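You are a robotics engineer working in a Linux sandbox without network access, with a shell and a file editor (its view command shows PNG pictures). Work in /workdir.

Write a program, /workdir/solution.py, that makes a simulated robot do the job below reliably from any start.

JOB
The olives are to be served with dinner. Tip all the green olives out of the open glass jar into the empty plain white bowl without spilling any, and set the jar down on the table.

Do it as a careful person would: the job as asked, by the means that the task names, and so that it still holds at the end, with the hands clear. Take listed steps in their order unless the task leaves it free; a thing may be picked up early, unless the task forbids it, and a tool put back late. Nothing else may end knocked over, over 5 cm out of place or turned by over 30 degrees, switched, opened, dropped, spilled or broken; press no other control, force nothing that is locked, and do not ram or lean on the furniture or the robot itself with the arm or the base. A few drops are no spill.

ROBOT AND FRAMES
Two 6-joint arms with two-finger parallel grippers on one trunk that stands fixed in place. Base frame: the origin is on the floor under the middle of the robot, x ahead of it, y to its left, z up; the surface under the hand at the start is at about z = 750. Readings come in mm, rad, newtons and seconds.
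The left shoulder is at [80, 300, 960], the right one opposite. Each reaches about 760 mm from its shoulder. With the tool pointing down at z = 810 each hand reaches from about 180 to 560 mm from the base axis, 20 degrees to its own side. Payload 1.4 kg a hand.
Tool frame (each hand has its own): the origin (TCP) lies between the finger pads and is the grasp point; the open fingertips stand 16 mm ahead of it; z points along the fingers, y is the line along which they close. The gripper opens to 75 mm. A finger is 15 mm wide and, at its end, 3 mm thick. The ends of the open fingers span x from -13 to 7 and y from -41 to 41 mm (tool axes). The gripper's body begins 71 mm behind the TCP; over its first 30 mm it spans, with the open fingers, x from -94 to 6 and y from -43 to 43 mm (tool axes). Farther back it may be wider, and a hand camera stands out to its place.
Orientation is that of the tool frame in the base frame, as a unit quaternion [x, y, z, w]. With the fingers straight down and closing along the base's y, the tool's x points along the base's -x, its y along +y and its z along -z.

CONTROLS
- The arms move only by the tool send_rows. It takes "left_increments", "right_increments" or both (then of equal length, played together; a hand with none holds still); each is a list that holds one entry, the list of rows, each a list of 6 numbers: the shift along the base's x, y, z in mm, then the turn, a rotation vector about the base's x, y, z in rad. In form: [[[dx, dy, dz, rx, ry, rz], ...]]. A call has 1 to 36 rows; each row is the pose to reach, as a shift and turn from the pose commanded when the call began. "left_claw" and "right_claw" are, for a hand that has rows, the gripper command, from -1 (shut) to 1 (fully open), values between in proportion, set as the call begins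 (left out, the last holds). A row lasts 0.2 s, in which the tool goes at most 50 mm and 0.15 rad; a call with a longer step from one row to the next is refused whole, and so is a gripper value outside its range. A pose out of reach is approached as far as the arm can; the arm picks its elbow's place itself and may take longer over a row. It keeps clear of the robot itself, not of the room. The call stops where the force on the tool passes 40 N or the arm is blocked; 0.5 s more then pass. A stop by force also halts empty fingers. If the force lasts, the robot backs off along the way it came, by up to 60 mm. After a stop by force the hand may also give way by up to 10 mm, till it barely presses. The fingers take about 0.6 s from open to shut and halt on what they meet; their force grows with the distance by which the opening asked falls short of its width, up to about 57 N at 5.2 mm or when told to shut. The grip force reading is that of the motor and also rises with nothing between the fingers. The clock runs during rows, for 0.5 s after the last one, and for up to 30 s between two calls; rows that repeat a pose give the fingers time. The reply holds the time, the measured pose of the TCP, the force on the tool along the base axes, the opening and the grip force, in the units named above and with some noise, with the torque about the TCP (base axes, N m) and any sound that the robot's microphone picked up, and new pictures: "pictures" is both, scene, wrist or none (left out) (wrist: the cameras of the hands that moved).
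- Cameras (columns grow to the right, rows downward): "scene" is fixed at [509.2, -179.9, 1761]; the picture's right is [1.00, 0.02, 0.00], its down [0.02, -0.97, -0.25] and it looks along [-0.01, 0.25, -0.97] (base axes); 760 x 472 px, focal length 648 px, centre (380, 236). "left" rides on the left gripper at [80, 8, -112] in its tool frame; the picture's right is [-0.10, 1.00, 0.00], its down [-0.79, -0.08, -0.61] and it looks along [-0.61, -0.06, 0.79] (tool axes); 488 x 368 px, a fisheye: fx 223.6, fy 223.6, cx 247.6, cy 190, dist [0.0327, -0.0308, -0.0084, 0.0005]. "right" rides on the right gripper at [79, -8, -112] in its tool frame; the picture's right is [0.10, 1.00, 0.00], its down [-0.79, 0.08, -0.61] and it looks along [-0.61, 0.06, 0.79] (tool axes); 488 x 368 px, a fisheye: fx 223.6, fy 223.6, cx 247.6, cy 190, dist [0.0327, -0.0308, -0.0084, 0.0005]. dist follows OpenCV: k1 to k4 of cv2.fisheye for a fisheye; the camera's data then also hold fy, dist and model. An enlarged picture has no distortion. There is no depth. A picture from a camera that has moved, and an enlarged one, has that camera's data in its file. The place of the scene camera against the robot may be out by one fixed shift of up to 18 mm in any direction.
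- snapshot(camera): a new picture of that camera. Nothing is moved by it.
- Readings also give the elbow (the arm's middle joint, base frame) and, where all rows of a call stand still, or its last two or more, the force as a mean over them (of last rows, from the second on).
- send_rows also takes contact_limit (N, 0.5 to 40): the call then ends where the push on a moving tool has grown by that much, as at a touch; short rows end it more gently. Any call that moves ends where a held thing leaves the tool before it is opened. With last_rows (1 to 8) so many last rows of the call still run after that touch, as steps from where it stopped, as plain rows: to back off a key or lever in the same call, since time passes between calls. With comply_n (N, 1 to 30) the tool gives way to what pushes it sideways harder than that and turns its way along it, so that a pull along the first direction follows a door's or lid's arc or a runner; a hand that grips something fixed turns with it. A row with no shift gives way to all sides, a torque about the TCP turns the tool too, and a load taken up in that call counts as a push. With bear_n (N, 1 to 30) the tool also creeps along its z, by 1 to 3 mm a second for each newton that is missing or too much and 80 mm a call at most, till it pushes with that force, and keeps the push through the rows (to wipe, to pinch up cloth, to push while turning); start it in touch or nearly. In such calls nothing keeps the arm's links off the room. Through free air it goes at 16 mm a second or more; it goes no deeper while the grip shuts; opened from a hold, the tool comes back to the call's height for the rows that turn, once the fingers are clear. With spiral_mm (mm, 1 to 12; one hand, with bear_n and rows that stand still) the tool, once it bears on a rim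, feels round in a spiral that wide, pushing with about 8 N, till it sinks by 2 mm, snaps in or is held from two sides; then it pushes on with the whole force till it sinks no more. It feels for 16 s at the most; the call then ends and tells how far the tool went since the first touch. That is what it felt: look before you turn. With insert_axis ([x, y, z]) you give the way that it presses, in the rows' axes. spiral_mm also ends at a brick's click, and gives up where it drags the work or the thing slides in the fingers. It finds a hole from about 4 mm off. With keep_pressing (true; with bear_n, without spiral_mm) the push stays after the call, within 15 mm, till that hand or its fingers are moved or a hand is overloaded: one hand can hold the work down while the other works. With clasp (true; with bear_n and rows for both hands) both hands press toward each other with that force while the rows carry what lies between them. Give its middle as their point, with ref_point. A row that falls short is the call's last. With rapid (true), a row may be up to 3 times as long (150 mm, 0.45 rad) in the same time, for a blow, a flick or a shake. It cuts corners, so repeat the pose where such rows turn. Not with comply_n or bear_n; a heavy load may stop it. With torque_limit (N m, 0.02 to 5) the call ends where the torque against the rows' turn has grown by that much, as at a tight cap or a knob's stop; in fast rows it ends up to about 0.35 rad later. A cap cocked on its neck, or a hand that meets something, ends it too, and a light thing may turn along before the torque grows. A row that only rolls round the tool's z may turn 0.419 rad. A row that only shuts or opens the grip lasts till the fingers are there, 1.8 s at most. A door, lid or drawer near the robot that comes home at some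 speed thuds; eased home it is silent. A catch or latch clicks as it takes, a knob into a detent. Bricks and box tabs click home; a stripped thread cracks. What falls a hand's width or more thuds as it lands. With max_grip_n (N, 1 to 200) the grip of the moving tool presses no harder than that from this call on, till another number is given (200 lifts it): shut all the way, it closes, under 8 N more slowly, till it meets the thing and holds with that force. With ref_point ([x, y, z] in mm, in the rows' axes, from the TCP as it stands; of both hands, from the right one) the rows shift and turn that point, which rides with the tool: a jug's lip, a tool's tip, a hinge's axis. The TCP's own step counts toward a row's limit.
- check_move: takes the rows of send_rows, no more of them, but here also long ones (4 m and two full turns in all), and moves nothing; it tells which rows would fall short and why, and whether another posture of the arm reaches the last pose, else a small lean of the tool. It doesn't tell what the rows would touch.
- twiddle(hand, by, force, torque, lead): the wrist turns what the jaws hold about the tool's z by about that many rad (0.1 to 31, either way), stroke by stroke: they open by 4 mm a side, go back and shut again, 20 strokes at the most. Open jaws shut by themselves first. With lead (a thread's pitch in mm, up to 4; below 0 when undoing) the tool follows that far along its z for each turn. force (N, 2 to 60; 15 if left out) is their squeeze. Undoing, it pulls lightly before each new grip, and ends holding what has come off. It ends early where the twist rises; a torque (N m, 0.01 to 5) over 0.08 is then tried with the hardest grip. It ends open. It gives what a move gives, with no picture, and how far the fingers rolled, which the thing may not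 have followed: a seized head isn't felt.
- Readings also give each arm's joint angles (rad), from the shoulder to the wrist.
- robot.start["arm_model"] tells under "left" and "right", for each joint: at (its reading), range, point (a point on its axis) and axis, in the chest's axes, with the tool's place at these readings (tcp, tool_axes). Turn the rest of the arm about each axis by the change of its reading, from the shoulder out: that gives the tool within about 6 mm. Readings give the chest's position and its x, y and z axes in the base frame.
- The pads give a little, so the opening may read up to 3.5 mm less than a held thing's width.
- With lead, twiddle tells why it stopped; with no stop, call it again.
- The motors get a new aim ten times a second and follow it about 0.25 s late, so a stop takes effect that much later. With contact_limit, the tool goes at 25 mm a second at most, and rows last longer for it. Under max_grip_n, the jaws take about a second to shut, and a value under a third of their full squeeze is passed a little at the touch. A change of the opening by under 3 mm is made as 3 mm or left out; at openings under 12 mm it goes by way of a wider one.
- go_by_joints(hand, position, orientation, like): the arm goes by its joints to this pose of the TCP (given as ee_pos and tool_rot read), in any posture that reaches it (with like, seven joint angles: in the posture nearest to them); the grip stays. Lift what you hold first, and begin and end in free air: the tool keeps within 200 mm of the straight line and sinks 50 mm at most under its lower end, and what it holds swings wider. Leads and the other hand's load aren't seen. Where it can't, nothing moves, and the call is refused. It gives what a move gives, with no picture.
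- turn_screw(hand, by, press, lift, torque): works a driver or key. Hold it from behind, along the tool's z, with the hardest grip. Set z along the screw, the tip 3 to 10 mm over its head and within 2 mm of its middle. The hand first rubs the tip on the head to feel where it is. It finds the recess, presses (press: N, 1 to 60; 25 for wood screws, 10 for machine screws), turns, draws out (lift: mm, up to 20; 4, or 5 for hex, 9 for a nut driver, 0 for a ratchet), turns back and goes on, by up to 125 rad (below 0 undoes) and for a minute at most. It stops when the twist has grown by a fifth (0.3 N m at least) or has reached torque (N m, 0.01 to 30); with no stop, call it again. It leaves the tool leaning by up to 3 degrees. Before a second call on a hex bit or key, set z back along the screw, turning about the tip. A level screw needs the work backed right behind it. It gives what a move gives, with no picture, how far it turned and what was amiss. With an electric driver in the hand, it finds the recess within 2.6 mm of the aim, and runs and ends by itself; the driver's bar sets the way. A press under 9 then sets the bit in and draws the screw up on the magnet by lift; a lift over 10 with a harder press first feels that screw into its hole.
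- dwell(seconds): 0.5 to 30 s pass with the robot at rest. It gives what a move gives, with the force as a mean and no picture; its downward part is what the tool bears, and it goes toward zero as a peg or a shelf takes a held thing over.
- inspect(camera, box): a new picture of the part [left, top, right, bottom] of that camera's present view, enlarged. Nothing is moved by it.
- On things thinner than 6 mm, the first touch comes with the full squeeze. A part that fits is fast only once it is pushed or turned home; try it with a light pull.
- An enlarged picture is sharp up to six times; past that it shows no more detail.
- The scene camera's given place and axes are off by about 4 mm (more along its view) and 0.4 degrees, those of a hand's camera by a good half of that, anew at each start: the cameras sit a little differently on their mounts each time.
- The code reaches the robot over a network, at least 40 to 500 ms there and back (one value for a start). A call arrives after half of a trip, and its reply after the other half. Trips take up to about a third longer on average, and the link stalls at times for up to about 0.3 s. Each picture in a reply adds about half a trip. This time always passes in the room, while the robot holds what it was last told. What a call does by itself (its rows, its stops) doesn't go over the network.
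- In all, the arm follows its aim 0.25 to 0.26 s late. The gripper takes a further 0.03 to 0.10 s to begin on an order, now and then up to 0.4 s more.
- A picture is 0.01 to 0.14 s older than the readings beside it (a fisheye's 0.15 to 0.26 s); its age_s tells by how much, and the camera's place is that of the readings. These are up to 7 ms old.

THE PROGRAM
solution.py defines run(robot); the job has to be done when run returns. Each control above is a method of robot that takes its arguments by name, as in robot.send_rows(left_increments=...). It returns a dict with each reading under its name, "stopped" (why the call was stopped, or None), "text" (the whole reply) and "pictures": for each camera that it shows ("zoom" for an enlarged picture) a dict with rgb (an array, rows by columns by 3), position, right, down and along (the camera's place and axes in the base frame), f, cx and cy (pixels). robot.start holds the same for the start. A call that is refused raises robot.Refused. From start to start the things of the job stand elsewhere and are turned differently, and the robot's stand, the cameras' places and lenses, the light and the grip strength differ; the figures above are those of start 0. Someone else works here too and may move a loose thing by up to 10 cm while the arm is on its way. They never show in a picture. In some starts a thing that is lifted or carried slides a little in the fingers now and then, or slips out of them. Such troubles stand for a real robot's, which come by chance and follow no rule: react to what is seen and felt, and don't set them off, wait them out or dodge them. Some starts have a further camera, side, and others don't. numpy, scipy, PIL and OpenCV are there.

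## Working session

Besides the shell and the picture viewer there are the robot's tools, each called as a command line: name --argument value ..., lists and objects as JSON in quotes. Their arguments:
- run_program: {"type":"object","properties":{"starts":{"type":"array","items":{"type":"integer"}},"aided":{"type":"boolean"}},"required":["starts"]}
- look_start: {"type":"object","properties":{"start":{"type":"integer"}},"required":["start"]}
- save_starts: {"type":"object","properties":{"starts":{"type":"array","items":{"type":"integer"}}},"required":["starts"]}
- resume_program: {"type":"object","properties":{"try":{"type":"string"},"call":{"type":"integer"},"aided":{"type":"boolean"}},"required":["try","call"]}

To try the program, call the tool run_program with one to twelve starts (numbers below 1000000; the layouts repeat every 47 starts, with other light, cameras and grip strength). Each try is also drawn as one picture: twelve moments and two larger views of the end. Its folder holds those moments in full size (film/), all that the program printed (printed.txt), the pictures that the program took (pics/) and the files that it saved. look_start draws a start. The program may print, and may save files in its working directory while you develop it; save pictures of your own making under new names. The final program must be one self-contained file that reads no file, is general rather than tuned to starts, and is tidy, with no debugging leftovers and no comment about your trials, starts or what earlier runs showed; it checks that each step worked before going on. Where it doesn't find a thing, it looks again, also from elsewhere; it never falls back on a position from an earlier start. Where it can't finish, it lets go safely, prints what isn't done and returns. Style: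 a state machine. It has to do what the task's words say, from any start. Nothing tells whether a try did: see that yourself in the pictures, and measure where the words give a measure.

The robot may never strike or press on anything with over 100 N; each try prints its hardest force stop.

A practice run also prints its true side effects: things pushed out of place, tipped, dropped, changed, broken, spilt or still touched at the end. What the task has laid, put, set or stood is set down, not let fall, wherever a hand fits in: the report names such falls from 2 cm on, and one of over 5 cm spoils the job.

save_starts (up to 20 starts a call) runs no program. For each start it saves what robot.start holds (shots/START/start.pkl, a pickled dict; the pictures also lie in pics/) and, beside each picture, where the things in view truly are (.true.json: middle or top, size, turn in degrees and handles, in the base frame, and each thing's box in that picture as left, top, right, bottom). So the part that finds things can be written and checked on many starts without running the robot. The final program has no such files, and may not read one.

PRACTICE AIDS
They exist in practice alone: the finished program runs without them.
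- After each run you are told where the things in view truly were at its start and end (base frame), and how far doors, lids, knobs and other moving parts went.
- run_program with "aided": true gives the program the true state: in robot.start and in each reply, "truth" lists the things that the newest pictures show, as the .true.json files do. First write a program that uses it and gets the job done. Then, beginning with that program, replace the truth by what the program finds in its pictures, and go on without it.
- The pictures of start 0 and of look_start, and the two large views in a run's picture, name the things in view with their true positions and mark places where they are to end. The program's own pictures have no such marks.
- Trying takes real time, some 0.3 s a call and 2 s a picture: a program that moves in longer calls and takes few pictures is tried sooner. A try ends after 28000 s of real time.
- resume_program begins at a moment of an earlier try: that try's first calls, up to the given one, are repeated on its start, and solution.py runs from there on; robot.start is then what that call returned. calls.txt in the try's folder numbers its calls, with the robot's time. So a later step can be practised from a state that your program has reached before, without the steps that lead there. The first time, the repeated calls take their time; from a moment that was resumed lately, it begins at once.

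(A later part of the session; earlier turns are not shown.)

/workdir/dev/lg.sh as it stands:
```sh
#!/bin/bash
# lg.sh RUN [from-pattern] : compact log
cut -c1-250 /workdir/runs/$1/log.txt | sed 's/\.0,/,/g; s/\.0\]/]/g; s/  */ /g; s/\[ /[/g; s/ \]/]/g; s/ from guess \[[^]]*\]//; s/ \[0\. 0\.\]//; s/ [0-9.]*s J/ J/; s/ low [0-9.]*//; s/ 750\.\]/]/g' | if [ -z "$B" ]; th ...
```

```bash
cd /workdir; B=1 dev/lg.sh 049_start121 '== survey' | cut -c1-210 | head -56; echo ======; B=1 dev/lg.sh 049_start44 '== sight' | grep -v "find_lid" | cut -c1-210 | grep -v "fit_mouth" 
```

```text
== survey #6 left jar None bowl None lid None 
 #7 find_jar q 0.82 [692. 186.] J[685, 198, 816] tilt 0 B[591, 0, 784]
 #7 find_bowl q 0.92 [590. -8.] J[685, 198, 816] tilt 0 B[591, 0, 784]
 #7 find_lid q 0.84 [548. 244.] J[685, 198, 816] tilt 0 B[591, 0, 784]
 #8 find_bowl q 0.91 [588. -8.] J[685, 198, 816] tilt 0 B[591, 0, 784]
 #8 find_lid q 0.85 [548. 244.] J[685, 198, 816] tilt 0 B[591, 0, 784]
== plan #8 left jar [692. 186.] bowl [590. -8.] lid [548. 244.] 
== approach #8 left jar [692. 186.] bowl [590. -8.] lid [548. 244.] [30. 0. 0.]
 #9 move t 16.1 n 22 [621.3 198.8 932.8] err [0.3 -0. 1.2] wr [30.2 0.4 -0.6] sag 0.011 W 0.0 gap 75.0 J[685, 198, 816] tilt 0 B[591, 0, 784]
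 #10 fit_jar q 0.44 [685.7 192.2 905.8] [-4.5 -1.9] off [-2.2 4.3 82.4] lean [-1.4 -4.3 2.5] J[685, 198, 816] tilt 0 B[591, 0, 784]
 #11 find_bowl q 0.92 [590. -8.] J[685, 198, 816] tilt 0 B[591, 0, 784]
 #11 find_lid q 0.31 [542. 226.] J[685, 198, 816] tilt 0 B[591, 0, 784]
== descend #11 left jar [692. 186.] bowl [590. -8.] lid [548. 244.] 
 #12 move t 21.8 n 12 [693.7 191.5 925.8] err [-0.6 0.5 -0.1] wr [26. -0.2 2.8] sag 0.014 W 0.0 gap 75.0 J[685, 198, 816] tilt 0 B[591, 0, 784]
 #13 fit_jar q 0.37 [684.8 200.2 900.4] [-5.4 -3.1] off [34.5 5.7 14.9] lean [-0.8 -0.8 1.5] J[685, 198, 816] tilt 0 B[591, 0, 784]
 #14 move t 25.5 n 7 [693.7 201.1 899.3] err [0.1 1.8 1.6] wr [25.3 0.2 4.6] sag 0.012 W 0.0 gap 75.0 J[685, 198, 816] tilt 0 B[591, 0, 784]
 #15 fit_jar q 0.39 [682.8 201.7 900.6] [-5.5 -1.5] off [10.2 -1.4 2.7] lean [0.8 -0.5 -1.5] J[685, 198, 816] tilt 0 B[591, 0, 784]
 #16 move t 28.8 n 6 [691.4 200.5 888.9] err [-0.3 -0.1 0.] wr [24.9 -0.2 2.6] sag 0.011 W 0.0 gap 75.0 J[685, 198, 816] tilt 0 B[591, 0, 784]
== grasp #16 left jar [692. 186.] bowl [590. -8.] lid [548. 244.] 
 #17 fit_jar q 0.43 [678.3 200. 900.5] [-8.4 -2.] off [1.6 -2.4 -3.6] lean [-0.7 -2.8 1.1] J[685, 198, 816] tilt 0 B[591, 0, 784]
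 #18 fingers -1 63.8 51.9 [693.1 199.9 891.1] J[686, 199, 817] tilt 1 B[591, 0, 784]
== fetch #18 left jar [692. 186.] bowl [590. -8.] lid [548. 244.] 
 #20 move t 41.9 n 3 [474.6 -196.3 954.] err [-7.9 10.6 -24.1] wr [33.6 0.2 7.8] sag 0.166 W 6.5 gap 63.6 J[469, -165, 879] tilt 12 B[591, 0, 784]
== recover #20 left jar [692. 186.] bowl [590. -8.] lid [548. 244.] 
== set_down #20 left jar [692. 186.] bowl [590. -8.] lid [548. 244.] 
 #21 move t 46.4 n 19 [480.1 -203.9 897.1] err [4.8 -6.7 15.] wr [26.2 0. 7.8] sag 0.124 W 5.0 gap 63.6 J[479, -179, 819] tilt 6 B[591, 0, 784]
 #22 move t 48.9 n 9 [479.8 -204.6 894.5] err [-0.2 -0.7 -2.5] wr [26.8 -0.1 7.7] sag 0.011 W 0.0 gap 63.6 J[480, -179, 819] tilt 6 B[591, 0, 784]
 #23 move t 50.6 n 5 [480.6 -205.6 894.5] err [0.9 -1.4 1.3] wr [26.7 -0.1 7.7] sag 0.012 W 0.0 gap 63.6 J[480, -180, 820] tilt 7 B[591, 0, 784]
== let_go #23 left jar [692. 186.] bowl [590. -8.] lid [548. 244.] 
 #24 fingers 1 74.6 0.7 [481.1 -203.2 885.6] J[480, -172, 816] tilt 0 B[591, 0, 784]
 #25 move t 55.2 n 10 [478.4 -199.6 898.4] err [-3. 3.6 -32.4] wr [31.2 0.1 7.8] sag 0.076 W 0.0 gap 74.6 J[480, -172, 816] tilt 0 B[591, 0, 784]
== withdraw #25 left jar [692. 186.] bowl [590. -8.] lid [548. 244.] 
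 #26 move t 63.0 n 35 [335.4 495.4 981.5] err [0.3 2.7 -28.5] wr [92.6 -0.7 0.5] sag 0.064 W 0.0 gap 74.6 J[480, -172, 816] tilt 0 B[591, 0, 784]
== survey #26 left jar [692. 186.] bowl [590. -8.] lid [548. 244.] 
 #27 find_jar q 0.33 [482. -182.] J[480, -172, 816] tilt 0 B[591, 0, 784]
 #27 find_bowl q 0.91 [590. -8.] J[480, -172, 816] tilt 0 B[591, 0, 784]
 #27 find_lid q 0.85 [548. 244.] J[480, -172, 816] tilt 0 B[591, 0, 784]
 #28 move t 67.6 n 17 [400. 156.6 1025.5] err [-0.4 0.6 -24.5] wr [77.2 -0.4 -0.6] sag 0.070 W 0.0 gap 74.6 J[480, -172, 816] tilt 0 B[591, 0, 784]
 #29 find_jar q 0.93 [478. -246.] J[480, -172, 816] tilt 0 B[591, 0, 784]
 #29 find_bowl q 0.32 [864. -96.] J[480, -172, 816] tilt 0 B[591, 0, 784]
 #29 find_lid q 0.89 [578. 210.] J[480, -172, 816] tilt 0 B[591, 0, 784]
 #30 move t 72.2 n 17 [335.2 498.3 982.4] err [0.1 5.6 -27.6] wr [92.3 0. 1.1] sag 0.049 W 0.0 gap 74.6 J[480, -172, 816] tilt 0 B[591, 0, 784]
 #31 find_bowl q 0.92 [590. -8.] J[480, -172, 816] tilt 0 B[591, 0, 784]
 #31 find_lid q 0.84 [548. 244.] J[480, -172, 816] tilt 0 B[591, 0, 784]
== plan #31 left jar [478. -246.] bowl [590. -8.] lid [548. 244.] 
== sight_bowl #31 right jar [478. -246.] bowl [590. -8.] lid [548. 244.] 
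 #32 move t 74.7 n 6 [333.4 495.2 983.2] err [-1.7 2.5 -26.8] wr [92.4 -0.1 0.3] sag 0.062 W 0.0 gap 74.6 J[480, -172, 816] tilt 0 B[591, 0, 784]
 #33 fingers -1 0.0 40.2 [336.1 -493.6 1011.1] J[480, -172, 816] tilt 0 B[591, 0, 784]
 #34 move t 84.3 n 33 [511.2 -4.7 983.3] err [-1.4 0.5 0.5] wr [-0.8 -67.8 -104.9] sag 0.021 W 0.0 gap 0.0 J[480, -172, 816] tilt 0 B[591, 0, 784]
 #35 fit_bowl q 0.60 [594.3 -5.7 804.3] [2.7 4.2] J[480, -172, 816] tilt 0 B[591, 0, 784]
 #36 fingers 1 75.0 0.1 [510.3 -6.2 978.7] J[480, -172, 816] tilt 0 B[591, 0, 784]
== approach #36 right jar [478. -246.] bowl [590. -8.] lid [548. 244.] [84. -75. -96.]
 #37 move t 90.1 n 6 [334.4 496.1 982.2] err [-0.7 3.4 -27.8] wr [92.4 -0.2 0.3] sag 0.059 W 0.0 gap 74.6 J[480, -172, 816] tilt 0 B[591, 0, 784]
 #38 move t 94.8 n 20 [413.2 -188.2 942.1] err [-0.8 -1.8 -2.7] wr [82.5 -74.6 -96.7] sag 0.026 W 0.0 gap 75.0 J[480, -172, 816] tilt 0 B[591, 0, 784]
 #39 find_jar q 0.30 [490. -200.] J[480, -172, 816] tilt 0 B[591, 0, 784]
 #39 fit_mouth q 0.48 [484. -172.4 879.9] [1.9 3.1] off [-51.3 -58.7 49.] lean [-1.2 1.2 -4.4] J[480, -172, 816] tilt 0 B[591, 0, 784]
======
== sight_bowl #34 right jar [490. -4.] bowl [564. -158.] lid [618. 194.] 
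 #35 fingers -1 0.0 42.7 [354.7 -508.3 1005.5] J[472, 2, 816] tilt 0 B[545, -151, 784]
 #36 move t 79.6 n 29 [490.1 -129.2 982.3] err [-1.3 1.8 -0.5] wr [-0.2 -78.2 -104.2] sag 0.019 W 0.0 gap 0.0 J[472, 2, 816] tilt 0 B[545, -151, 784]
 #37 fit_bowl q 0.67 [522.5 -128.7 831.6] [-6. -6.3] J[472, 2, 816] tilt 0 B[545, -151, 784]
 #38 fingers 1 75.0 0.1 [489.3 -130.1 980.7] J[472, 2, 816] tilt 0 B[545, -151, 784]
== approach #38 right jar [490. -4.] bowl [564. -158.] lid [618. 194.] [84. -75. -96.]
 #39 move t 88.8 n 20 [408.5 32.1 942.] err [-1.6 0.6 -2.8] wr [85. -74. -94.5] sag 0.017 W 0.0 gap 75.0 J[472, 1, 816] tilt 0 B[545, -151, 784]
 #40 find_jar q 0.51 [458. 28.] J[472, 1, 816] tilt 0 B[545, -151, 784]
 #42 find_bowl q 0.94 [546. -152.] J[472, 1, 816] tilt 0 B[545, -151, 784]
 #42 find_bowl q 0.49 [570. -162.] J[472, 1, 816] tilt 0 B[545, -151, 784]
== descend #42 right jar [490. -4.] bowl [564. -158.] lid [618. 194.] 
 #43 move t 96.3 n 7 [435.2 28.5 934.7] err [-0.1 0.1 0.] wr [84.1 -77. -87.9] sag 0.016 W 0.0 gap 75.0 J[472, 1, 816] tilt 0 B[545, -151, 784]
 #45 move t 101.5 n 7 [437. 22.1 904.9] err [-0.4 -1.6 -1.6] wr [84.5 -78.4 -86.9] sag 0.018 W 0.0 gap 75.0 J[472, 1, 816] tilt 0 B[545, -151, 784]
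 #47 move t 106.2 n 5 [433.9 22.2 899.2] err [-0.3 1.9 2.1] wr [82.8 -77.7 -88.3] sag 0.009 W 0.0 gap 75.0 J[472, 1, 816] tilt 0 B[545, -151, 784]
== grasp #47 right jar [490. -4.] bowl [564. -158.] lid [618. 194.] 
 #49 fingers -1 63.1 57.0 [433. 21. 899.3] J[471, 1, 817] tilt 0 B[545, -151, 784]
== lift #49 right jar [490. -4.] bowl [564. -158.] lid [618. 194.] 
 #51 move t 115.7 n 12 [432.7 18.2 919.2] err [-0.2 -2.9 2.6] wr [84.8 -78.2 -87.] sag 0.116 W 6.1 gap 63.1 J[467, -3, 837] tilt 4 B[545, -151, 784]
 #53 find_bowl q 0.94 [546. -152.] J[472, 4, 841] tilt 2 B[545, -151, 784]
 #53 find_bowl q 0.56 [570. -162.] J[472, 4, 841] tilt 2 B[545, -151, 784]
 #54 fit_slide q 0.54 [439.2 15.6 918.1] [-6.6 -6.7] SLIDE 0.2 J[473, 6, 842] tilt 1 B[545, -151, 784]
== pour #54 right jar [490. -4.] bowl [564. -158.] lid [618. 194.] Style(swing=-78, nods=(0, -5), penalty=0) 
 AIM true-mine (out, left, up) [-7.2 1.8 -0.4] tilt mine 146 true 147 rim-true [-25.5 29.3 17.9]
 #55 move t 124.6 n 32 [499.1 -141.9 898.1] err [0.9 1. 4.3] wr [-6.1 -77.9 -28.4] sag 0.054 W 3.8 gap 63.0 J[569, -138, 935] tilt 147 B[545, -151, 784]
== shake_out #55 right jar [490. -4.] bowl [564. -158.] lid [618. 194.] 
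 AIM true-mine (out, left, up) [-8.4 2.4 -2.8] tilt mine 161 true 162 rim-true [-25.6 29.3 17.9]
 #56 move t 128.0 n 13 [496.6 -141.8 891.] err [-0.7 -0.4 -2.9] wr [-3.5 -77.7 -7.4] sag 0.072 W 4.6 gap 63.0 J[554, -154, 933] tilt 162 B[545, -151, 784]
 AIM true-mine (out, left, up) [-5.2 0.9 0.1] tilt mine 114 true 114 rim-true [-25.5 29.4 17.9]
 #57 move t 136.1 n 36 [518.4 -128.4 907.8] err [0.5 0.3 0.9] wr [-1. -77.8 -57.3] sag 0.099 W 4.4 gap 63.0 J[606, -104, 917] tilt 114 B[545, -151, 784]
 #58 fit_slide q 0.46 [522.3 -133.4 905.2] [-38.7 -28.1] SLIDE -2.5 J[606, -104, 917] tilt 114 B[545, -151, 784]
== bring_back #58 right jar [490. -4.] bowl [564. -158.] lid [618. 194.] 
 #60 find_bowl q 0.19 [674. -238.] J[606, -104, 917] tilt 114 B[545, -151, 784]
 #60 find_bowl q 0.14 [620. -290.] J[606, -104, 917] tilt 114 B[545, -151, 784]
 AIM true-mine (out, left, up) [-26.9 6.4 -3.] tilt mine 1 true 7 rim-true [-13.6 36.4 17.9]
 #61 move t 143.4 n 15 [431.5 20.2 916.] err [-2.4 -1.9 -2.7] wr [85.6 -76.8 -86.1] sag 0.094 W 4.8 gap 63.0 J[458, -10, 830] tilt 7 B[545, -151, 784]
== set_down #61 right jar [490. -4.] bowl [564. -158.] lid [618. 194.] 
 #62 fit_slide q 0.53 [437.6 17.3 914.6] [-5.3 -7.4] SLIDE 0.2 J[460, -6, 830] tilt 7 B[545, -151, 784]
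 #63 move t 146.5 n 9 [432.1 21.7 896.9] err [-1.6 -0.1 3.5] wr [84.1 -78.4 -88.] sag 0.083 W 4.2 gap 63.0 J[472, 6, 818] tilt 1 B[545, -151, 784]
 #64 move t 149.2 n 9 [433.4 23.7 897.5] err [1.5 2.1 0.8] wr [82.1 -78. -88.1] sag 0.032 W 0.0 gap 63.0 J[473, 7, 817] tilt 2 B[545, -151, 784]
== let_go #64 right jar [490. -4.] bowl [564. -158.] lid [618. 194.] 
 #65 fingers 1 75.0 0.0 [433.2 23.1 897.7] J[473, 7, 816] tilt 0 B[545, -151, 784]
 #66 move t 154.1 n 10 [433.3 22.3 942.] err [0.2 -1.3 -1.1] wr [82.6 -78.1 -88.] sag 0.017 W 0.0 gap 75.0 J[473, 7, 816] tilt 0 B[545, -151, 784]
== verify #67 right jar [490. -4.] bowl [564. -158.] lid [618. 194.] 
 #68 move t 166.6 n 36 [356.5 -507.5 1005.6] err [21.2 -14.8 -4.4] wr [83.8 -0. 0.3] sag 0.092 W 0.0 gap 75.0 J[473, 7, 816] tilt 0 B[545, -151, 784]
 #69 find_heap q 1.00 [554. -170.] J[473, 7, 816] tilt 0 B[545, -151, 784]
== finish #69 right jar [490. -4.] bowl [564. -158.] lid [618. 194.] 
 #70 move t 169.1 n 6 [355.7 -508.4 1005.3] err [20.4 -15.7 -4.7] wr [83.9 0.2 -0.3] sag 0.088 W 0.0 gap 75.0 J[473, 7, 816] tilt 0 B[545, -151, 784]
{'name': 'jar of green olives', 'centre': [473, 7, 816], 'size': [84, 84, 133], 'yaw': -15, 'tilt': 0, 'foot_top_z': [750, 883]}
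{'name': 'cereal bowl', 'centre': [545, -151, 784], 'size': [150, 148, 68], 'yaw': -114, 'tilt': 0, 'foot_top_z': [750, 818]}
['jar of green olives', 'cereal bowl', 'lid', 'dinner fork', 'piece of stuffing', 'rows', 'tongs', 'pint glass', 'tongs arm', 'burger sauce bottle flip lid', 'burger sauce bottle', 'stuffed squash', 'chip', 'pl
```

View /workdir/runs/049_start44/film.png

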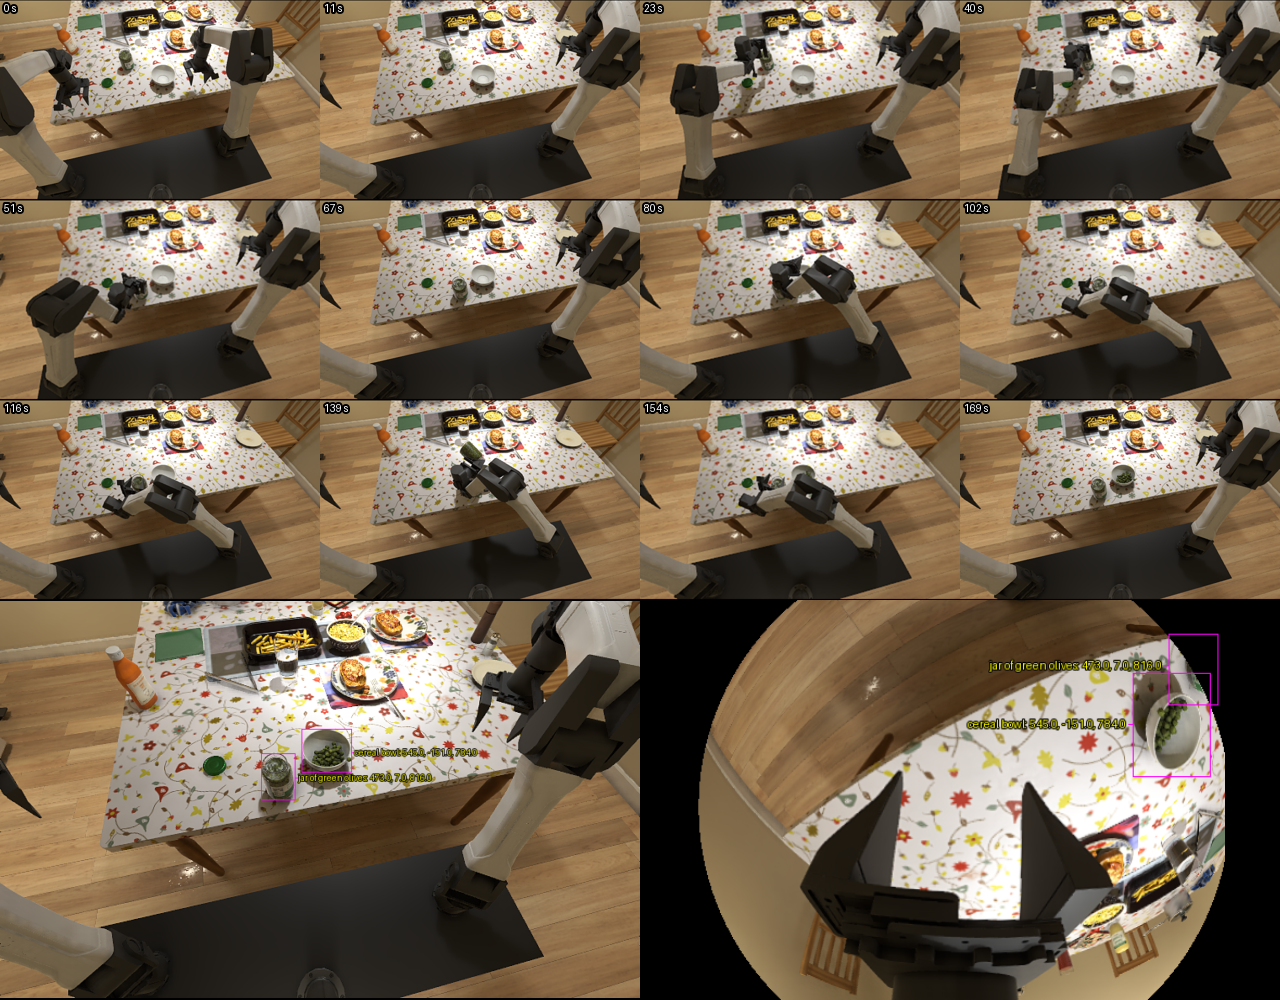

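```bash
cd /workdir; ls; cat src/10_head.py src/50_arm.py src/60_plan.py
```

```text
__pycache__
data.txt
dev
log.txt
pics
runs
shots
solution.py
src
start0
view
"""Tips the olives from their jar into the white bowl and sets the jar down.

The jar is wider than the gripper, so it is held by its neck. It only runs empty when nearly upside down, which the
wrist allows if it takes the jar sideways with the camera on top. That grip has a short reach, so a jar that stands
far off is first fetched nearer with the camera below. Lengths are in mm, angles in rad, forces in N.
"""
from collections import Counter, namedtuple

import cv2
import numpy as np
from scipy.optimize import minimize
from scipy.spatial.transform import Rotation

UP = np.array([0.0, 0.0, 1.0])
DEGREE = np.pi / 180
TABLE, TABLE_EDGE = 750.0, 400.0  # its height, and how far ahead it begins at most
JAR_HEIGHT, JAR_RADIUS, MOUTH_RADIUS = 133.0, 42.0, 30.3
BOWL_HEIGHT, BOWL_RADIUS = 68.0, 74.5
LID_HEIGHT, LID_RADIUS = 14.0, 36.0


# ---------------------------------------------------------------- geometry

def unit(v):
    v = np.asarray(v, float)
    return v / (np.linalg.norm(v, axis=-1, keepdims=True) + 1e-12)


def turn(vector):
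    return Rotation.from_rotvec(vector).as_matrix()


def turn_about(axis, angle):
    """Rotation about x, y or z (axis 0, 1 or 2)."""
    i, j = (axis + 1) % 3, (axis + 2) % 3
    R = np.eye(3)
    R[i, i] = R[j, j] = np.cos(angle)
    R[j, i] = np.sin(angle)
    R[i, j] = -R[j, i]
    return R


def turn_between(a, b):
    a, b = unit(a), unit(b)
    cross = np.cross(a, b)
    return turn(unit(cross) * np.arctan2(np.linalg.norm(cross), a @ b))


def angle_between(a, b):
    return np.arccos(np.clip(unit(a) @ unit(b), -1, 1))


def at_height(place, z):
    return np.array([place[0], place[1], z], float)


def apart(a, b):
    """Distance as seen from above."""
    return np.linalg.norm(np.asarray(a)[..., :2] - np.asarray(b)[..., :2], axis=-1)


def arc(angles, first, second):
    return np.outer(np.cos(angles), first) + np.outer(np.sin(angles), second)


def spokes(count, axis=UP):
    """Unit vectors spread evenly round an axis."""
    first = unit(np.cross(np.eye(3)[np.argmin(np.abs(axis))], axis))
    return arc(np.arange(count) * 2 * np.pi / count, first, np.cross(axis, first))


def disc(radius, count):
    """Points spread evenly over a level disc."""
    k = np.arange(count) + 0.5
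    return radius * np.sqrt(k / count)[:, None] * np.column_stack([np.cos(2.4 * k), np.sin(2.4 * k), 0 * k])


def lattice(*axes):
    return np.stack(np.meshgrid(*axes, indexing="ij"), -1).reshape(-1, len(axes)).astype(float)


def ramp(value, zero, one):
    return np.clip((value - zero) / (one - zero), 0, 1)


def climb(score, size, step=1.0):
    """The local maximum of score nearest to zero, and its value."""
    simplex = np.vstack([np.zeros(size), step * np.eye(size)])
    best = minimize(lambda x: -score(x), simplex[0], method="Nelder-Mead",
                    options={"initial_simplex": simplex, "xatol": 0.05, "fatol": 1e-4, "maxfev": 80 * size})
    return best.x, -best.fun


# ---------------------------------------------------------------- the arm

# For each joint the axis it turns about and the link that follows it.
LINKS = ((2, (20, 0, 0)), (1, (0, 0, 264)), (1, (245, 0, 60)), (1, (74, 0, 0)), (2, (0, 0, 0)), (0, (166.3, 0, -44)))
TOOL_AXES = np.array([[0.0, 0, 1], [0, 1, 0], [-1, 0, 0]])
UPPER_ARM, FOREARM, STRETCH = 264.0, np.hypot(245, 60), 505.0
WRIST_LIMITS = np.array([1.525, 1.525, 1.91])
STIFFNESS = 1000 * np.array([80, 80, 80, 12.5, 10, 10])
PLAY = np.array([4.5, 12, 8, 9, 7, 7]) / 1000
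# A posture gives the arm's heading, the reach of its wrist, the height of the TCP and the wrist's three angles.
HEADING, REACH, HEIGHT, NOD, SWING, ROLL = range(6)


def chain(start, links, angles):
    """The tool's place and axes, and the place and axis of each joint."""
    place, R, places, hinges = np.array(start, float), np.eye(3), [], []
    for (axis, link), angle in zip(links, angles):
        places.append(place)
        hinges.append(R[:, axis])
        R = R @ turn_about(axis, angle)
        place = place + R @ link
    return place, R @ TOOL_AXES, np.array(places), np.array(hinges)


def wrist_pose(wrist):
    return chain((0, 0, 0), LINKS[3:], wrist)[:2]


def changed(posture, index, value):
    posture = np.array(posture, float)
    posture[index] = value
    return posture


def raised(posture, by):
    return changed(posture, HEIGHT, posture[HEIGHT] + by)


class Arm:
    def __init__(self, base):
        self.base = np.array(base, float)

    def frames(self, joints):
        return chain(self.base, LINKS, joints)

    def pose(self, posture):
        return self.frames(self.joints(posture))[:2]

    def wrist_height(self, posture):
        return posture[HEIGHT] - wrist_pose(posture[NOD:])[0][2] - self.base[2]

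    def longest_reach(self, posture):
        return 20 + np.sqrt(max(STRETCH ** 2 - self.wrist_height(posture) ** 2, 0))

    def within(self, posture, shortest=0, longest=np.inf):
        """The posture, drawn in to what the arm can reach."""
        return changed(posture, REACH, min(max(posture[REACH], shortest), longest, self.longest_reach(posture)))

    def joints(self, posture):
        out, up = posture[REACH] - 20, self.wrist_height(posture)
        bend = np.arccos(np.clip((out ** 2 + up ** 2 - UPPER_ARM ** 2 - FOREARM ** 2)
                                 / (2 * UPPER_ARM * FOREARM), -0.9, 0.96))
        shoulder = np.arctan2(out, up) - np.arctan2(FOREARM * np.sin(bend), UPPER_ARM + FOREARM * np.cos(bend))
        elbow = bend - np.arctan2(245, 60)
        return np.array([posture[HEADING], shoulder, elbow, posture[NOD] - shoulder - elbow, *posture[SWING:]])

    def posture(self, joints):
        place, _, places, _ = self.frames(joints)
        return np.array([joints[0], apart(places[3], self.base), place[2], np.sum(joints[1:4]), *joints[4:]])

    def placing(self, point, target, wrist):
        """The posture with these wrist angles that brings a point, given in the tool's axes, to the target."""
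        place, axes = wrist_pose(wrist)
        ahead, aside, up = place + axes @ point
        x, y = target[:2] - self.base[:2]
        lead = np.arcsin(np.clip(aside / np.hypot(x, y), -1, 1))
        return np.array([np.arctan2(y, x) - lead, np.hypot(x, y) * np.cos(lead) - ahead,
                         target[2] - up + place[2], *wrist])

    def sag(self, joints, point):
        """How far each joint gives under one newton that hangs at a point in the tool's axes."""
        place, axes, places, hinges = self.frames(joints)
        return np.cross(hinges, place + axes @ point - places)[:, 2] / STIFFNESS

    def reaches(self, posture, spare=0.0):
        return (200 < posture[REACH] <= self.longest_reach(posture) - spare
                and abs(self.joints(posture)[3]) <= WRIST_LIMITS[0] - 0.08)


class Halted(Exception):
    """A move ended early, or the jar left the fingers."""


class Hand:
    """Moves one arm, aiming ahead by what its soft joints lose to the load and to friction."""

    def __init__(self, robot, side):
        self.robot, self.side, self.reply = robot, side, robot.start
        shoulder = at_height(robot.start["arm_model"][side]["point"][0], 0)
        self.arm = Arm(robot.start["chest position"] + shoulder)
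        self.outward = np.sign(shoulder[1])
        self.rest = np.array([self.outward * 35 * DEGREE, 380, TABLE + 260, 90 * DEGREE, 0, 0])
        self.aim = self.joints()
        self.start_pose, self.start_view = self.pose(), View(robot.start["pictures"][side])
        self.camera_error = np.zeros(3)
        self.load, self.load_point = 0.0, np.zeros(3)

    def pose(self):
        return (np.array(self.reply[self.side + "_ee_pos"], float),
                Rotation.from_quat(self.reply[self.side + "_tool_rot"]).as_matrix())

    def joints(self):
        q, sign = self.reply[self.side + "_joint angles"], self.outward
        return np.array([-sign * q[0], q[1], q[3] - np.pi / 2, q[4], sign * (q[5] - np.pi / 2), -sign * q[6]])

    def posture(self):
        return self.arm.posture(self.joints())

    def gap(self):
        return self.reply[self.side + "_finger_gap"]

    def holds(self):
        return 57 < self.gap() < 73 and self.reply[self.side + "_gripper_force"] > 10

    def in_tool(self, sighting):
        place, axes = self.pose()
        return Sighting(sighting.quality, (sighting.place - place) @ axes, sighting.axis @ axes)

    def in_base(self, sighting):
        place, axes = self.pose()
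        return Sighting(sighting.quality, place + axes @ sighting.place, axes @ sighting.axis)

    def look(self, centre=None, radius=0.0):
        """A picture from the hand's camera, enlarged to a ball round the centre if one is given."""
        place, axes = self.pose()
        if centre is None:
            view = View(self.robot.snapshot(camera=self.side)["pictures"][self.side])
        else:
            centre = self.start_pose[0] + self.start_pose[1] @ ((centre - place) @ axes)
            pixels = self.start_view.project(centre + radius * spokes(16, unit(centre - self.start_view.place)))
            size, middle = np.array(self.start_view.rgb.shape[1::-1]), self.start_view.centre
            pixels = np.clip(pixels, middle - 0.97 * self.start_view.focal, middle + 0.97 * self.start_view.focal)
            low = np.clip(pixels.min(axis=0), 0, size - 60)
            box = np.r_[low, np.clip(pixels.max(axis=0), low + 60, size)].astype(int).tolist()
            view = View(self.robot.inspect(camera=self.side, box=box)["pictures"]["zoom"])
        view.place = view.place - axes @ self.camera_error
        return view

    def row(self, first, second):
        (place, axes), (to_place, to_axes) = self.arm.frames(first)[:2], self.arm.frames(second)[:2]
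        return np.r_[to_place - place, Rotation.from_matrix(to_axes @ axes.T).as_rotvec()]

    def send(self, aims, claw=None, rapid=False):
        """Plays joint aims as rows, splitting steps and calls that are too long."""
        steps = [self.aim]
        for aim in aims:
            aim = np.r_[aim[:3], np.clip(aim[3:], -WRIST_LIMITS, WRIST_LIMITS)]
            row = self.row(steps[-1], aim) / (3 if rapid else 1)
            count = int(max(np.linalg.norm(row[:3]) / 48, np.linalg.norm(row[3:]) / 0.144)) + 1
            steps.extend(np.linspace(steps[-1], aim, count + 1)[1:])
        orders = {} if claw is None else {self.side + "_claw": claw}
        for first in range(1, len(steps), 36):
            part = steps[first:first + 36]
            orders[self.side + "_increments"] = [[self.row(self.aim, aim).tolist() for aim in part]]
            self.reply = self.robot.send_rows(rapid=rapid, **orders)
            self.aim = part[-1]
            if self.reply["stopped"]:
                self.load *= self.holds()
                self.aim = self.joints() + self.load * self.arm.sag(self.joints(), self.load_point)
                raise Halted(self.reply["stopped"])

    def path(self, postures, speed, spin, shed):
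        """The joint angles and the load shed so far for each row through the postures, easing in and out."""
        corners = [np.r_[self.posture(), 0], *np.column_stack([postures, np.broadcast_to(shed, len(postures))])]
        fine = np.vstack([corners[:1]] + [np.linspace(a, b, 9)[1:] for a, b in zip(corners, corners[1:])])
        places, axes = zip(*(self.arm.pose(point[:-1]) for point in fine))
        turns = Rotation.from_matrix(np.array(axes))
        speed, spin = (np.repeat(np.broadcast_to(limit, len(postures)), 8) for limit in (speed, spin))
        rows = np.r_[0, np.cumsum(1e-6 + np.maximum(np.linalg.norm(np.diff(places, axis=0), axis=1) / speed,
                                                    (turns[1:] * turns[:-1].inv()).magnitude() / spin))]
        k = np.arange(1, int(rows[-1]) + 4)
        done = np.cumsum(np.minimum(3, np.minimum(k, k[::-1])))
        points = np.column_stack([np.interp(rows[-1] * done / done[-1], rows, column) for column in fine.T])
        return [(self.arm.joints(point[:-1]), point[-1]) for point in points]

    def move(self, *postures, speed=30.0, spin=0.11, load=None, shed=0.0, insist=False):
        """Goes through the postures, after gently taking up or giving off a load if one is named.

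        Speed and spin count per row. They, and the load shed on the way, may be given for each posture.
        """
        arm, joints = self.arm, self.joints()
        sag = arm.sag(joints, self.load_point)
        slack = self.aim - joints - self.load * sag
        slack = np.clip(slack, -PLAY * (2.5 if insist else 1), PLAY * (2.5 if insist else 1))
        low, high = np.minimum(slack, -PLAY), np.maximum(slack, PLAY)
        load = self.load if load is None else load
        aims = [joints + slack + sag * part for part in np.linspace(self.load, load, int(abs(load - self.load)))]
        for after, lost in self.path(postures, speed, spin, shed):
            slack = np.clip(slack + PLAY * (after - joints) / 0.0015, low, high)
            joints, sag, self.load = after, arm.sag(after, self.load_point), load - lost
            aims.append(joints + slack + self.load * sag)
        # At rest friction may carry a part of the load, which keeps the tool near its command.
        resting = joints + self.load * sag - 0.5 * PLAY * np.tanh(sag * STIFFNESS / 30) if load else aims[-1]
        self.send(aims + [aims[-1], resting], rapid=bool(np.max(spin) > 0.15))
        if load:
            if not self.holds():
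                self.load = 0.0
                raise Halted("the jar left the fingers")
            sinking = STIFFNESS * arm.sag(joints, np.zeros(3)) @ sag
            self.load = np.clip(self.load + (postures[-1][HEIGHT] - self.pose()[0][2]) / sinking, 1.0, 10.0)

    def settle(self, posture, tolerance, tries=3, speed=10.0):
        """Goes to a posture and corrects till the readings agree; tells by how much they still miss it."""
        for attempt in range(tries):
            self.move(posture, speed=speed, insist=attempt > 0)
            miss = np.abs(self.arm.pose(posture)[0] - self.pose()[0]).max()
            if miss < tolerance:
                break
        return miss

    def nudge(self, shift):
        """Shifts the tool a little without the shoulder and the elbow, which stick and then jump."""
        joints = self.joints()
        place, _, places, hinges = self.arm.frames(joints)
        levers = np.cross(hinges, place - places).T * [1, 0, 0, 1, 1, 0]
        change = levers.T @ np.linalg.solve(levers @ levers.T + 40 ** 2 * np.eye(3), shift)
        self.move(self.arm.posture(joints + change), insist=True)

    def fingers(self, claw):
        self.send([self.aim] * 5, claw)

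    def aloft(self, posture, height=260):
        return self.arm.within(changed(posture, HEIGHT, TABLE + height))

    def park(self):
        if np.linalg.norm(self.arm.pose(self.rest)[0] - self.pose()[0]) > 25:
            self.move(self.aloft(self.posture()), self.rest)

    def regain_command(self):
        """At first and after a halt the commanded pose is only known roughly; an absolute move fixes it."""
        place, axes = self.arm.frames(self.aim)[:2]
        self.reply = self.robot.go_by_joints(hand=self.side, position=place.tolist(),
                                             orientation=Rotation.from_matrix(axes).as_quat().tolist())


# ---------------------------------------------------------------- grips, pouring postures and free spots

JAR_WEIGHT, EMPTY_WEIGHT = 6.5, 4.9
JAR_CENTRE = 68.0   # how far the jar's centre of mass lies below its mouth
NECK_GAP = 65.2     # the most that the gripper reads across the neck
SEATED_GAP = 63.5   # and across its narrow parts
THROW = 37.0        # how far the olives fly on from the lip
UNREAD_SAG = 6.0    # how far the tilted jar pulls the hand below its readings
POUR_START, RESTING_TILT, EMPTY_TILT, POUR_END = DEGREE * np.array([102, 115, 145, 162])
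CAMERA_CORNERS = np.array([(105, 25, -123), (105, -25, -123)], float)
# The sweep from the table to the bowl: shares of the turn and of the way, the mouth's height over the rim, the spin.
SWEEP = ((0.15, 0.0, 115, 0.36), (0.35, 0.1, 145, 0.36), (0.55, 0.42, 138, 0.36), (0.75, 0.78, 110, 0.36),
         (0.9, 0.96, 90, 0.28))

# The wrist's swing and its first and last nod in degrees. The straighter the wrist, the more the jar drags it down.
Style = namedtuple("Style", "swing nods penalty")
POURING_STYLES = (Style(-78, (0, -5), 0), Style(-80, (20, 10), 1), Style(-83, (40, 30), 3), Style(-68, (0, -10), 2),
                  Style(-58, (0, -10), 7), Style(-48, (0, -8), 13), Style(-35, (0, -6), 20), Style(-15, (0, -5), 27),
                  Style(15, (0, -5), 34))
OUT_OF_REACH = 80
# The wrist's angles, which of them may adapt to the jar's lean, how the jar lies in the tool's axes and how exactly.
Grip = namedtuple("Grip", "wrist free jar tolerance")


def make_grip(wrist, free, point, below_mouth, tolerance):
    wrist = DEGREE * np.array(wrist, float)
    axis = unit(UP @ wrist_pose(wrist)[1] * [1, 0, 1])
    return Grip(wrist, np.array(free), Sighting(1.0, point + below_mouth * axis, axis), np.array(tolerance))


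POURING_GRIP = make_grip((84, -75, -96), (0, 1, 1), (-10.5, 0, 10.5), 12.0, (1.5, 2.5, 2.2))
FETCHING_GRIPS = [make_grip((pitch, 0, 0), (1, 0, 1), (7, 0, -5), 16.0, (2, 3, 5)) for pitch in (30, 25, 20, 15, 10)]


def holding(arm, grip, held, jar):
    """The posture in which the jar, lying in the tool's axes as held, has the given mouth and axis."""
    posture = arm.placing(held.place, jar.place, grip.wrist)
    for _ in range(3):
        _, axes, _, hinges = arm.frames(arm.joints(posture))
        axis = axes @ held.axis
        change = np.linalg.lstsq(np.cross(hinges[3:], axis).T * grip.free, jar.axis - axis, rcond=1e-3)[0]
        posture = arm.placing(held.place, jar.place, np.clip(posture[NOD:] + change, 0.1 - WRIST_LIMITS, np.inf))
    return posture


def can_grip(arm, grip, foot, spare):
    posture = arm.placing(grip.jar.place, at_height(foot, TABLE + JAR_HEIGHT + 5), grip.wrist)
    return arm.reaches(posture, spare) and arm.reaches(raised(posture, 30))


def pouring(arm, held, rim, style, tilt):
    """The posture that tilts the jar over the bowl, whose axis is given relative to the arm's heading.

    The tool rolls while level, so that the jar's weight cannot pivot it between the pads.
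    """
    nod, swing = DEGREE * np.interp(tilt / DEGREE, (100, 150), style.nods), DEGREE * style.swing
    rolls = np.linspace(-106, 46, 39) * DEGREE
    tilts = np.array([angle_between(wrist_pose((nod, swing, roll))[1] @ held.axis, rim.axis) for roll in rolls])
    rising = slice(np.argmin(tilts), np.argmax(tilts) + 1)
    wrist = nod, swing, np.interp(tilt, tilts[rising], rolls[rising])
    up = rim.axis @ wrist_pose(wrist)[1]
    flow = unit(held.axis - held.axis @ up * up)
    lead = min(-MOUTH_RADIUS * np.cos(tilt) - THROW * np.sin(tilt), 4)
    height = np.interp(tilt / DEGREE, (90, 110, 135), (80, 70, 58))
    posture = arm.placing(held.place - lead * flow, rim.place + height * UP, wrist)
    camera_clear = rim.place[2] - BOWL_HEIGHT + 16 - np.min(CAMERA_CORNERS @ up)
    return changed(posture, HEIGHT, max(posture[HEIGHT], camera_clear))


def choose_style(arm, bowl):
    """The best style for pouring into this bowl, with a penalty that grows where the arm falls short."""
    rim = Sighting(1.0, bowl + BOWL_HEIGHT * UP)

    def rated(style):
        postures = [pouring(arm, POURING_GRIP.jar, rim, style, tilt) for tilt in (POUR_START, POUR_END)]
        if not all(arm.reaches(arm.within(posture, longest=posture[REACH] - 20)) for posture in postures):
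            return style._replace(penalty=np.inf)
        short = max(posture[REACH] - arm.longest_reach(posture) for posture in postures)
        return style._replace(penalty=style.penalty + max(short + 10, 0))
    return min(map(rated, POURING_STYLES), key=lambda style: style.penalty)


def sweep_between(arm, held, rim, upright, tilted):
    """Postures that lift and tilt the jar at once, so that its mouth is over the bowl by the time it is level."""
    first, last = (place + axes @ held.place for place, axes in map(arm.pose, (upright, tilted)))
    return [arm.within(arm.placing(held.place, at_height(first + moved * (last - first), rim.place[2] + height),
                                   upright[NOD:] + (tilted - upright)[NOD:] * turned ** np.array([1, 4, 1])))
            for turned, moved, height, _ in SWEEP]


def distance_to_line(point, starts, ends):
    way = (ends - starts)[..., :2]
    along = np.sum((point - starts)[..., :2] * way, axis=-1) / (np.sum(way ** 2, axis=-1) + 1e-9)
    return apart(point, starts[..., :2] + np.clip(along, 0, 1)[..., None] * way)


def room_for_hand(arm, grip, feet, bowl):
    """How far the bowl is from the hand that holds a jar at each of the feet, and from the jar as it is tilted."""
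    outward = unit((feet - arm.base) * [1, 1, 0])
    left = np.cross(UP, outward)
    back = left - 0.35 * outward if grip is POURING_GRIP else -outward
    room = distance_to_line(bowl, feet + 70 * back, feet + 200 * back) - 58
    if grip is POURING_GRIP:
        room = np.minimum(room, distance_to_line(bowl, feet, feet + 55 * outward + 25 * left) - JAR_RADIUS)
    return room - BOWL_RADIUS


def free_spot(arm, jar, bowl, lid):
    """A spot near the jar with room all round, where this arm can take it with the pouring grip, and its cost."""
    spots = TABLE_PLACES[(TABLE_PLACES[:, 0] >= TABLE_EDGE + 45) & (np.abs(TABLE_PLACES[:, 1]) <= 320)]
    spots = spots[np.abs(apart(spots, arm.base) - 480) <= 55]
    room = room_for_hand(arm, POURING_GRIP, spots, bowl)
    if lid is not None:
        room = np.minimum(room, distance_to_line(lid, 0.4 * jar + 0.6 * spots, spots) - LID_RADIUS - JAR_RADIUS)
    cost = (8 * np.maximum(60 - room, 0) + 3 * np.maximum(TABLE_EDGE + 75 - spots[:, 0], 0)
            + apart(spots, jar) + np.abs(apart(spots, arm.base) - 495))
    return spots[np.argmin(cost)], cost.min()


def way_along_table(start, end, bowl, lid):
    """Places that lead the upright jar round the bowl, and how high it must be held on the way."""
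    places = np.linspace(start, end, 6)
    near = np.maximum(BOWL_RADIUS + JAR_RADIUS + 40 - apart(places[1:-1], bowl), 0)
    places[1:-1] += near[:, None] * unit(places[1:-1] - bowl)

    def passes(thing, radius):
        return thing is not None and distance_to_line(thing, places[:-1], places[1:]).min() < radius + JAR_RADIUS + 20
    return places[1:], 22 + max(LID_HEIGHT * passes(lid, LID_RADIUS), BOWL_HEIGHT * passes(bowl, BOWL_RADIUS))
```

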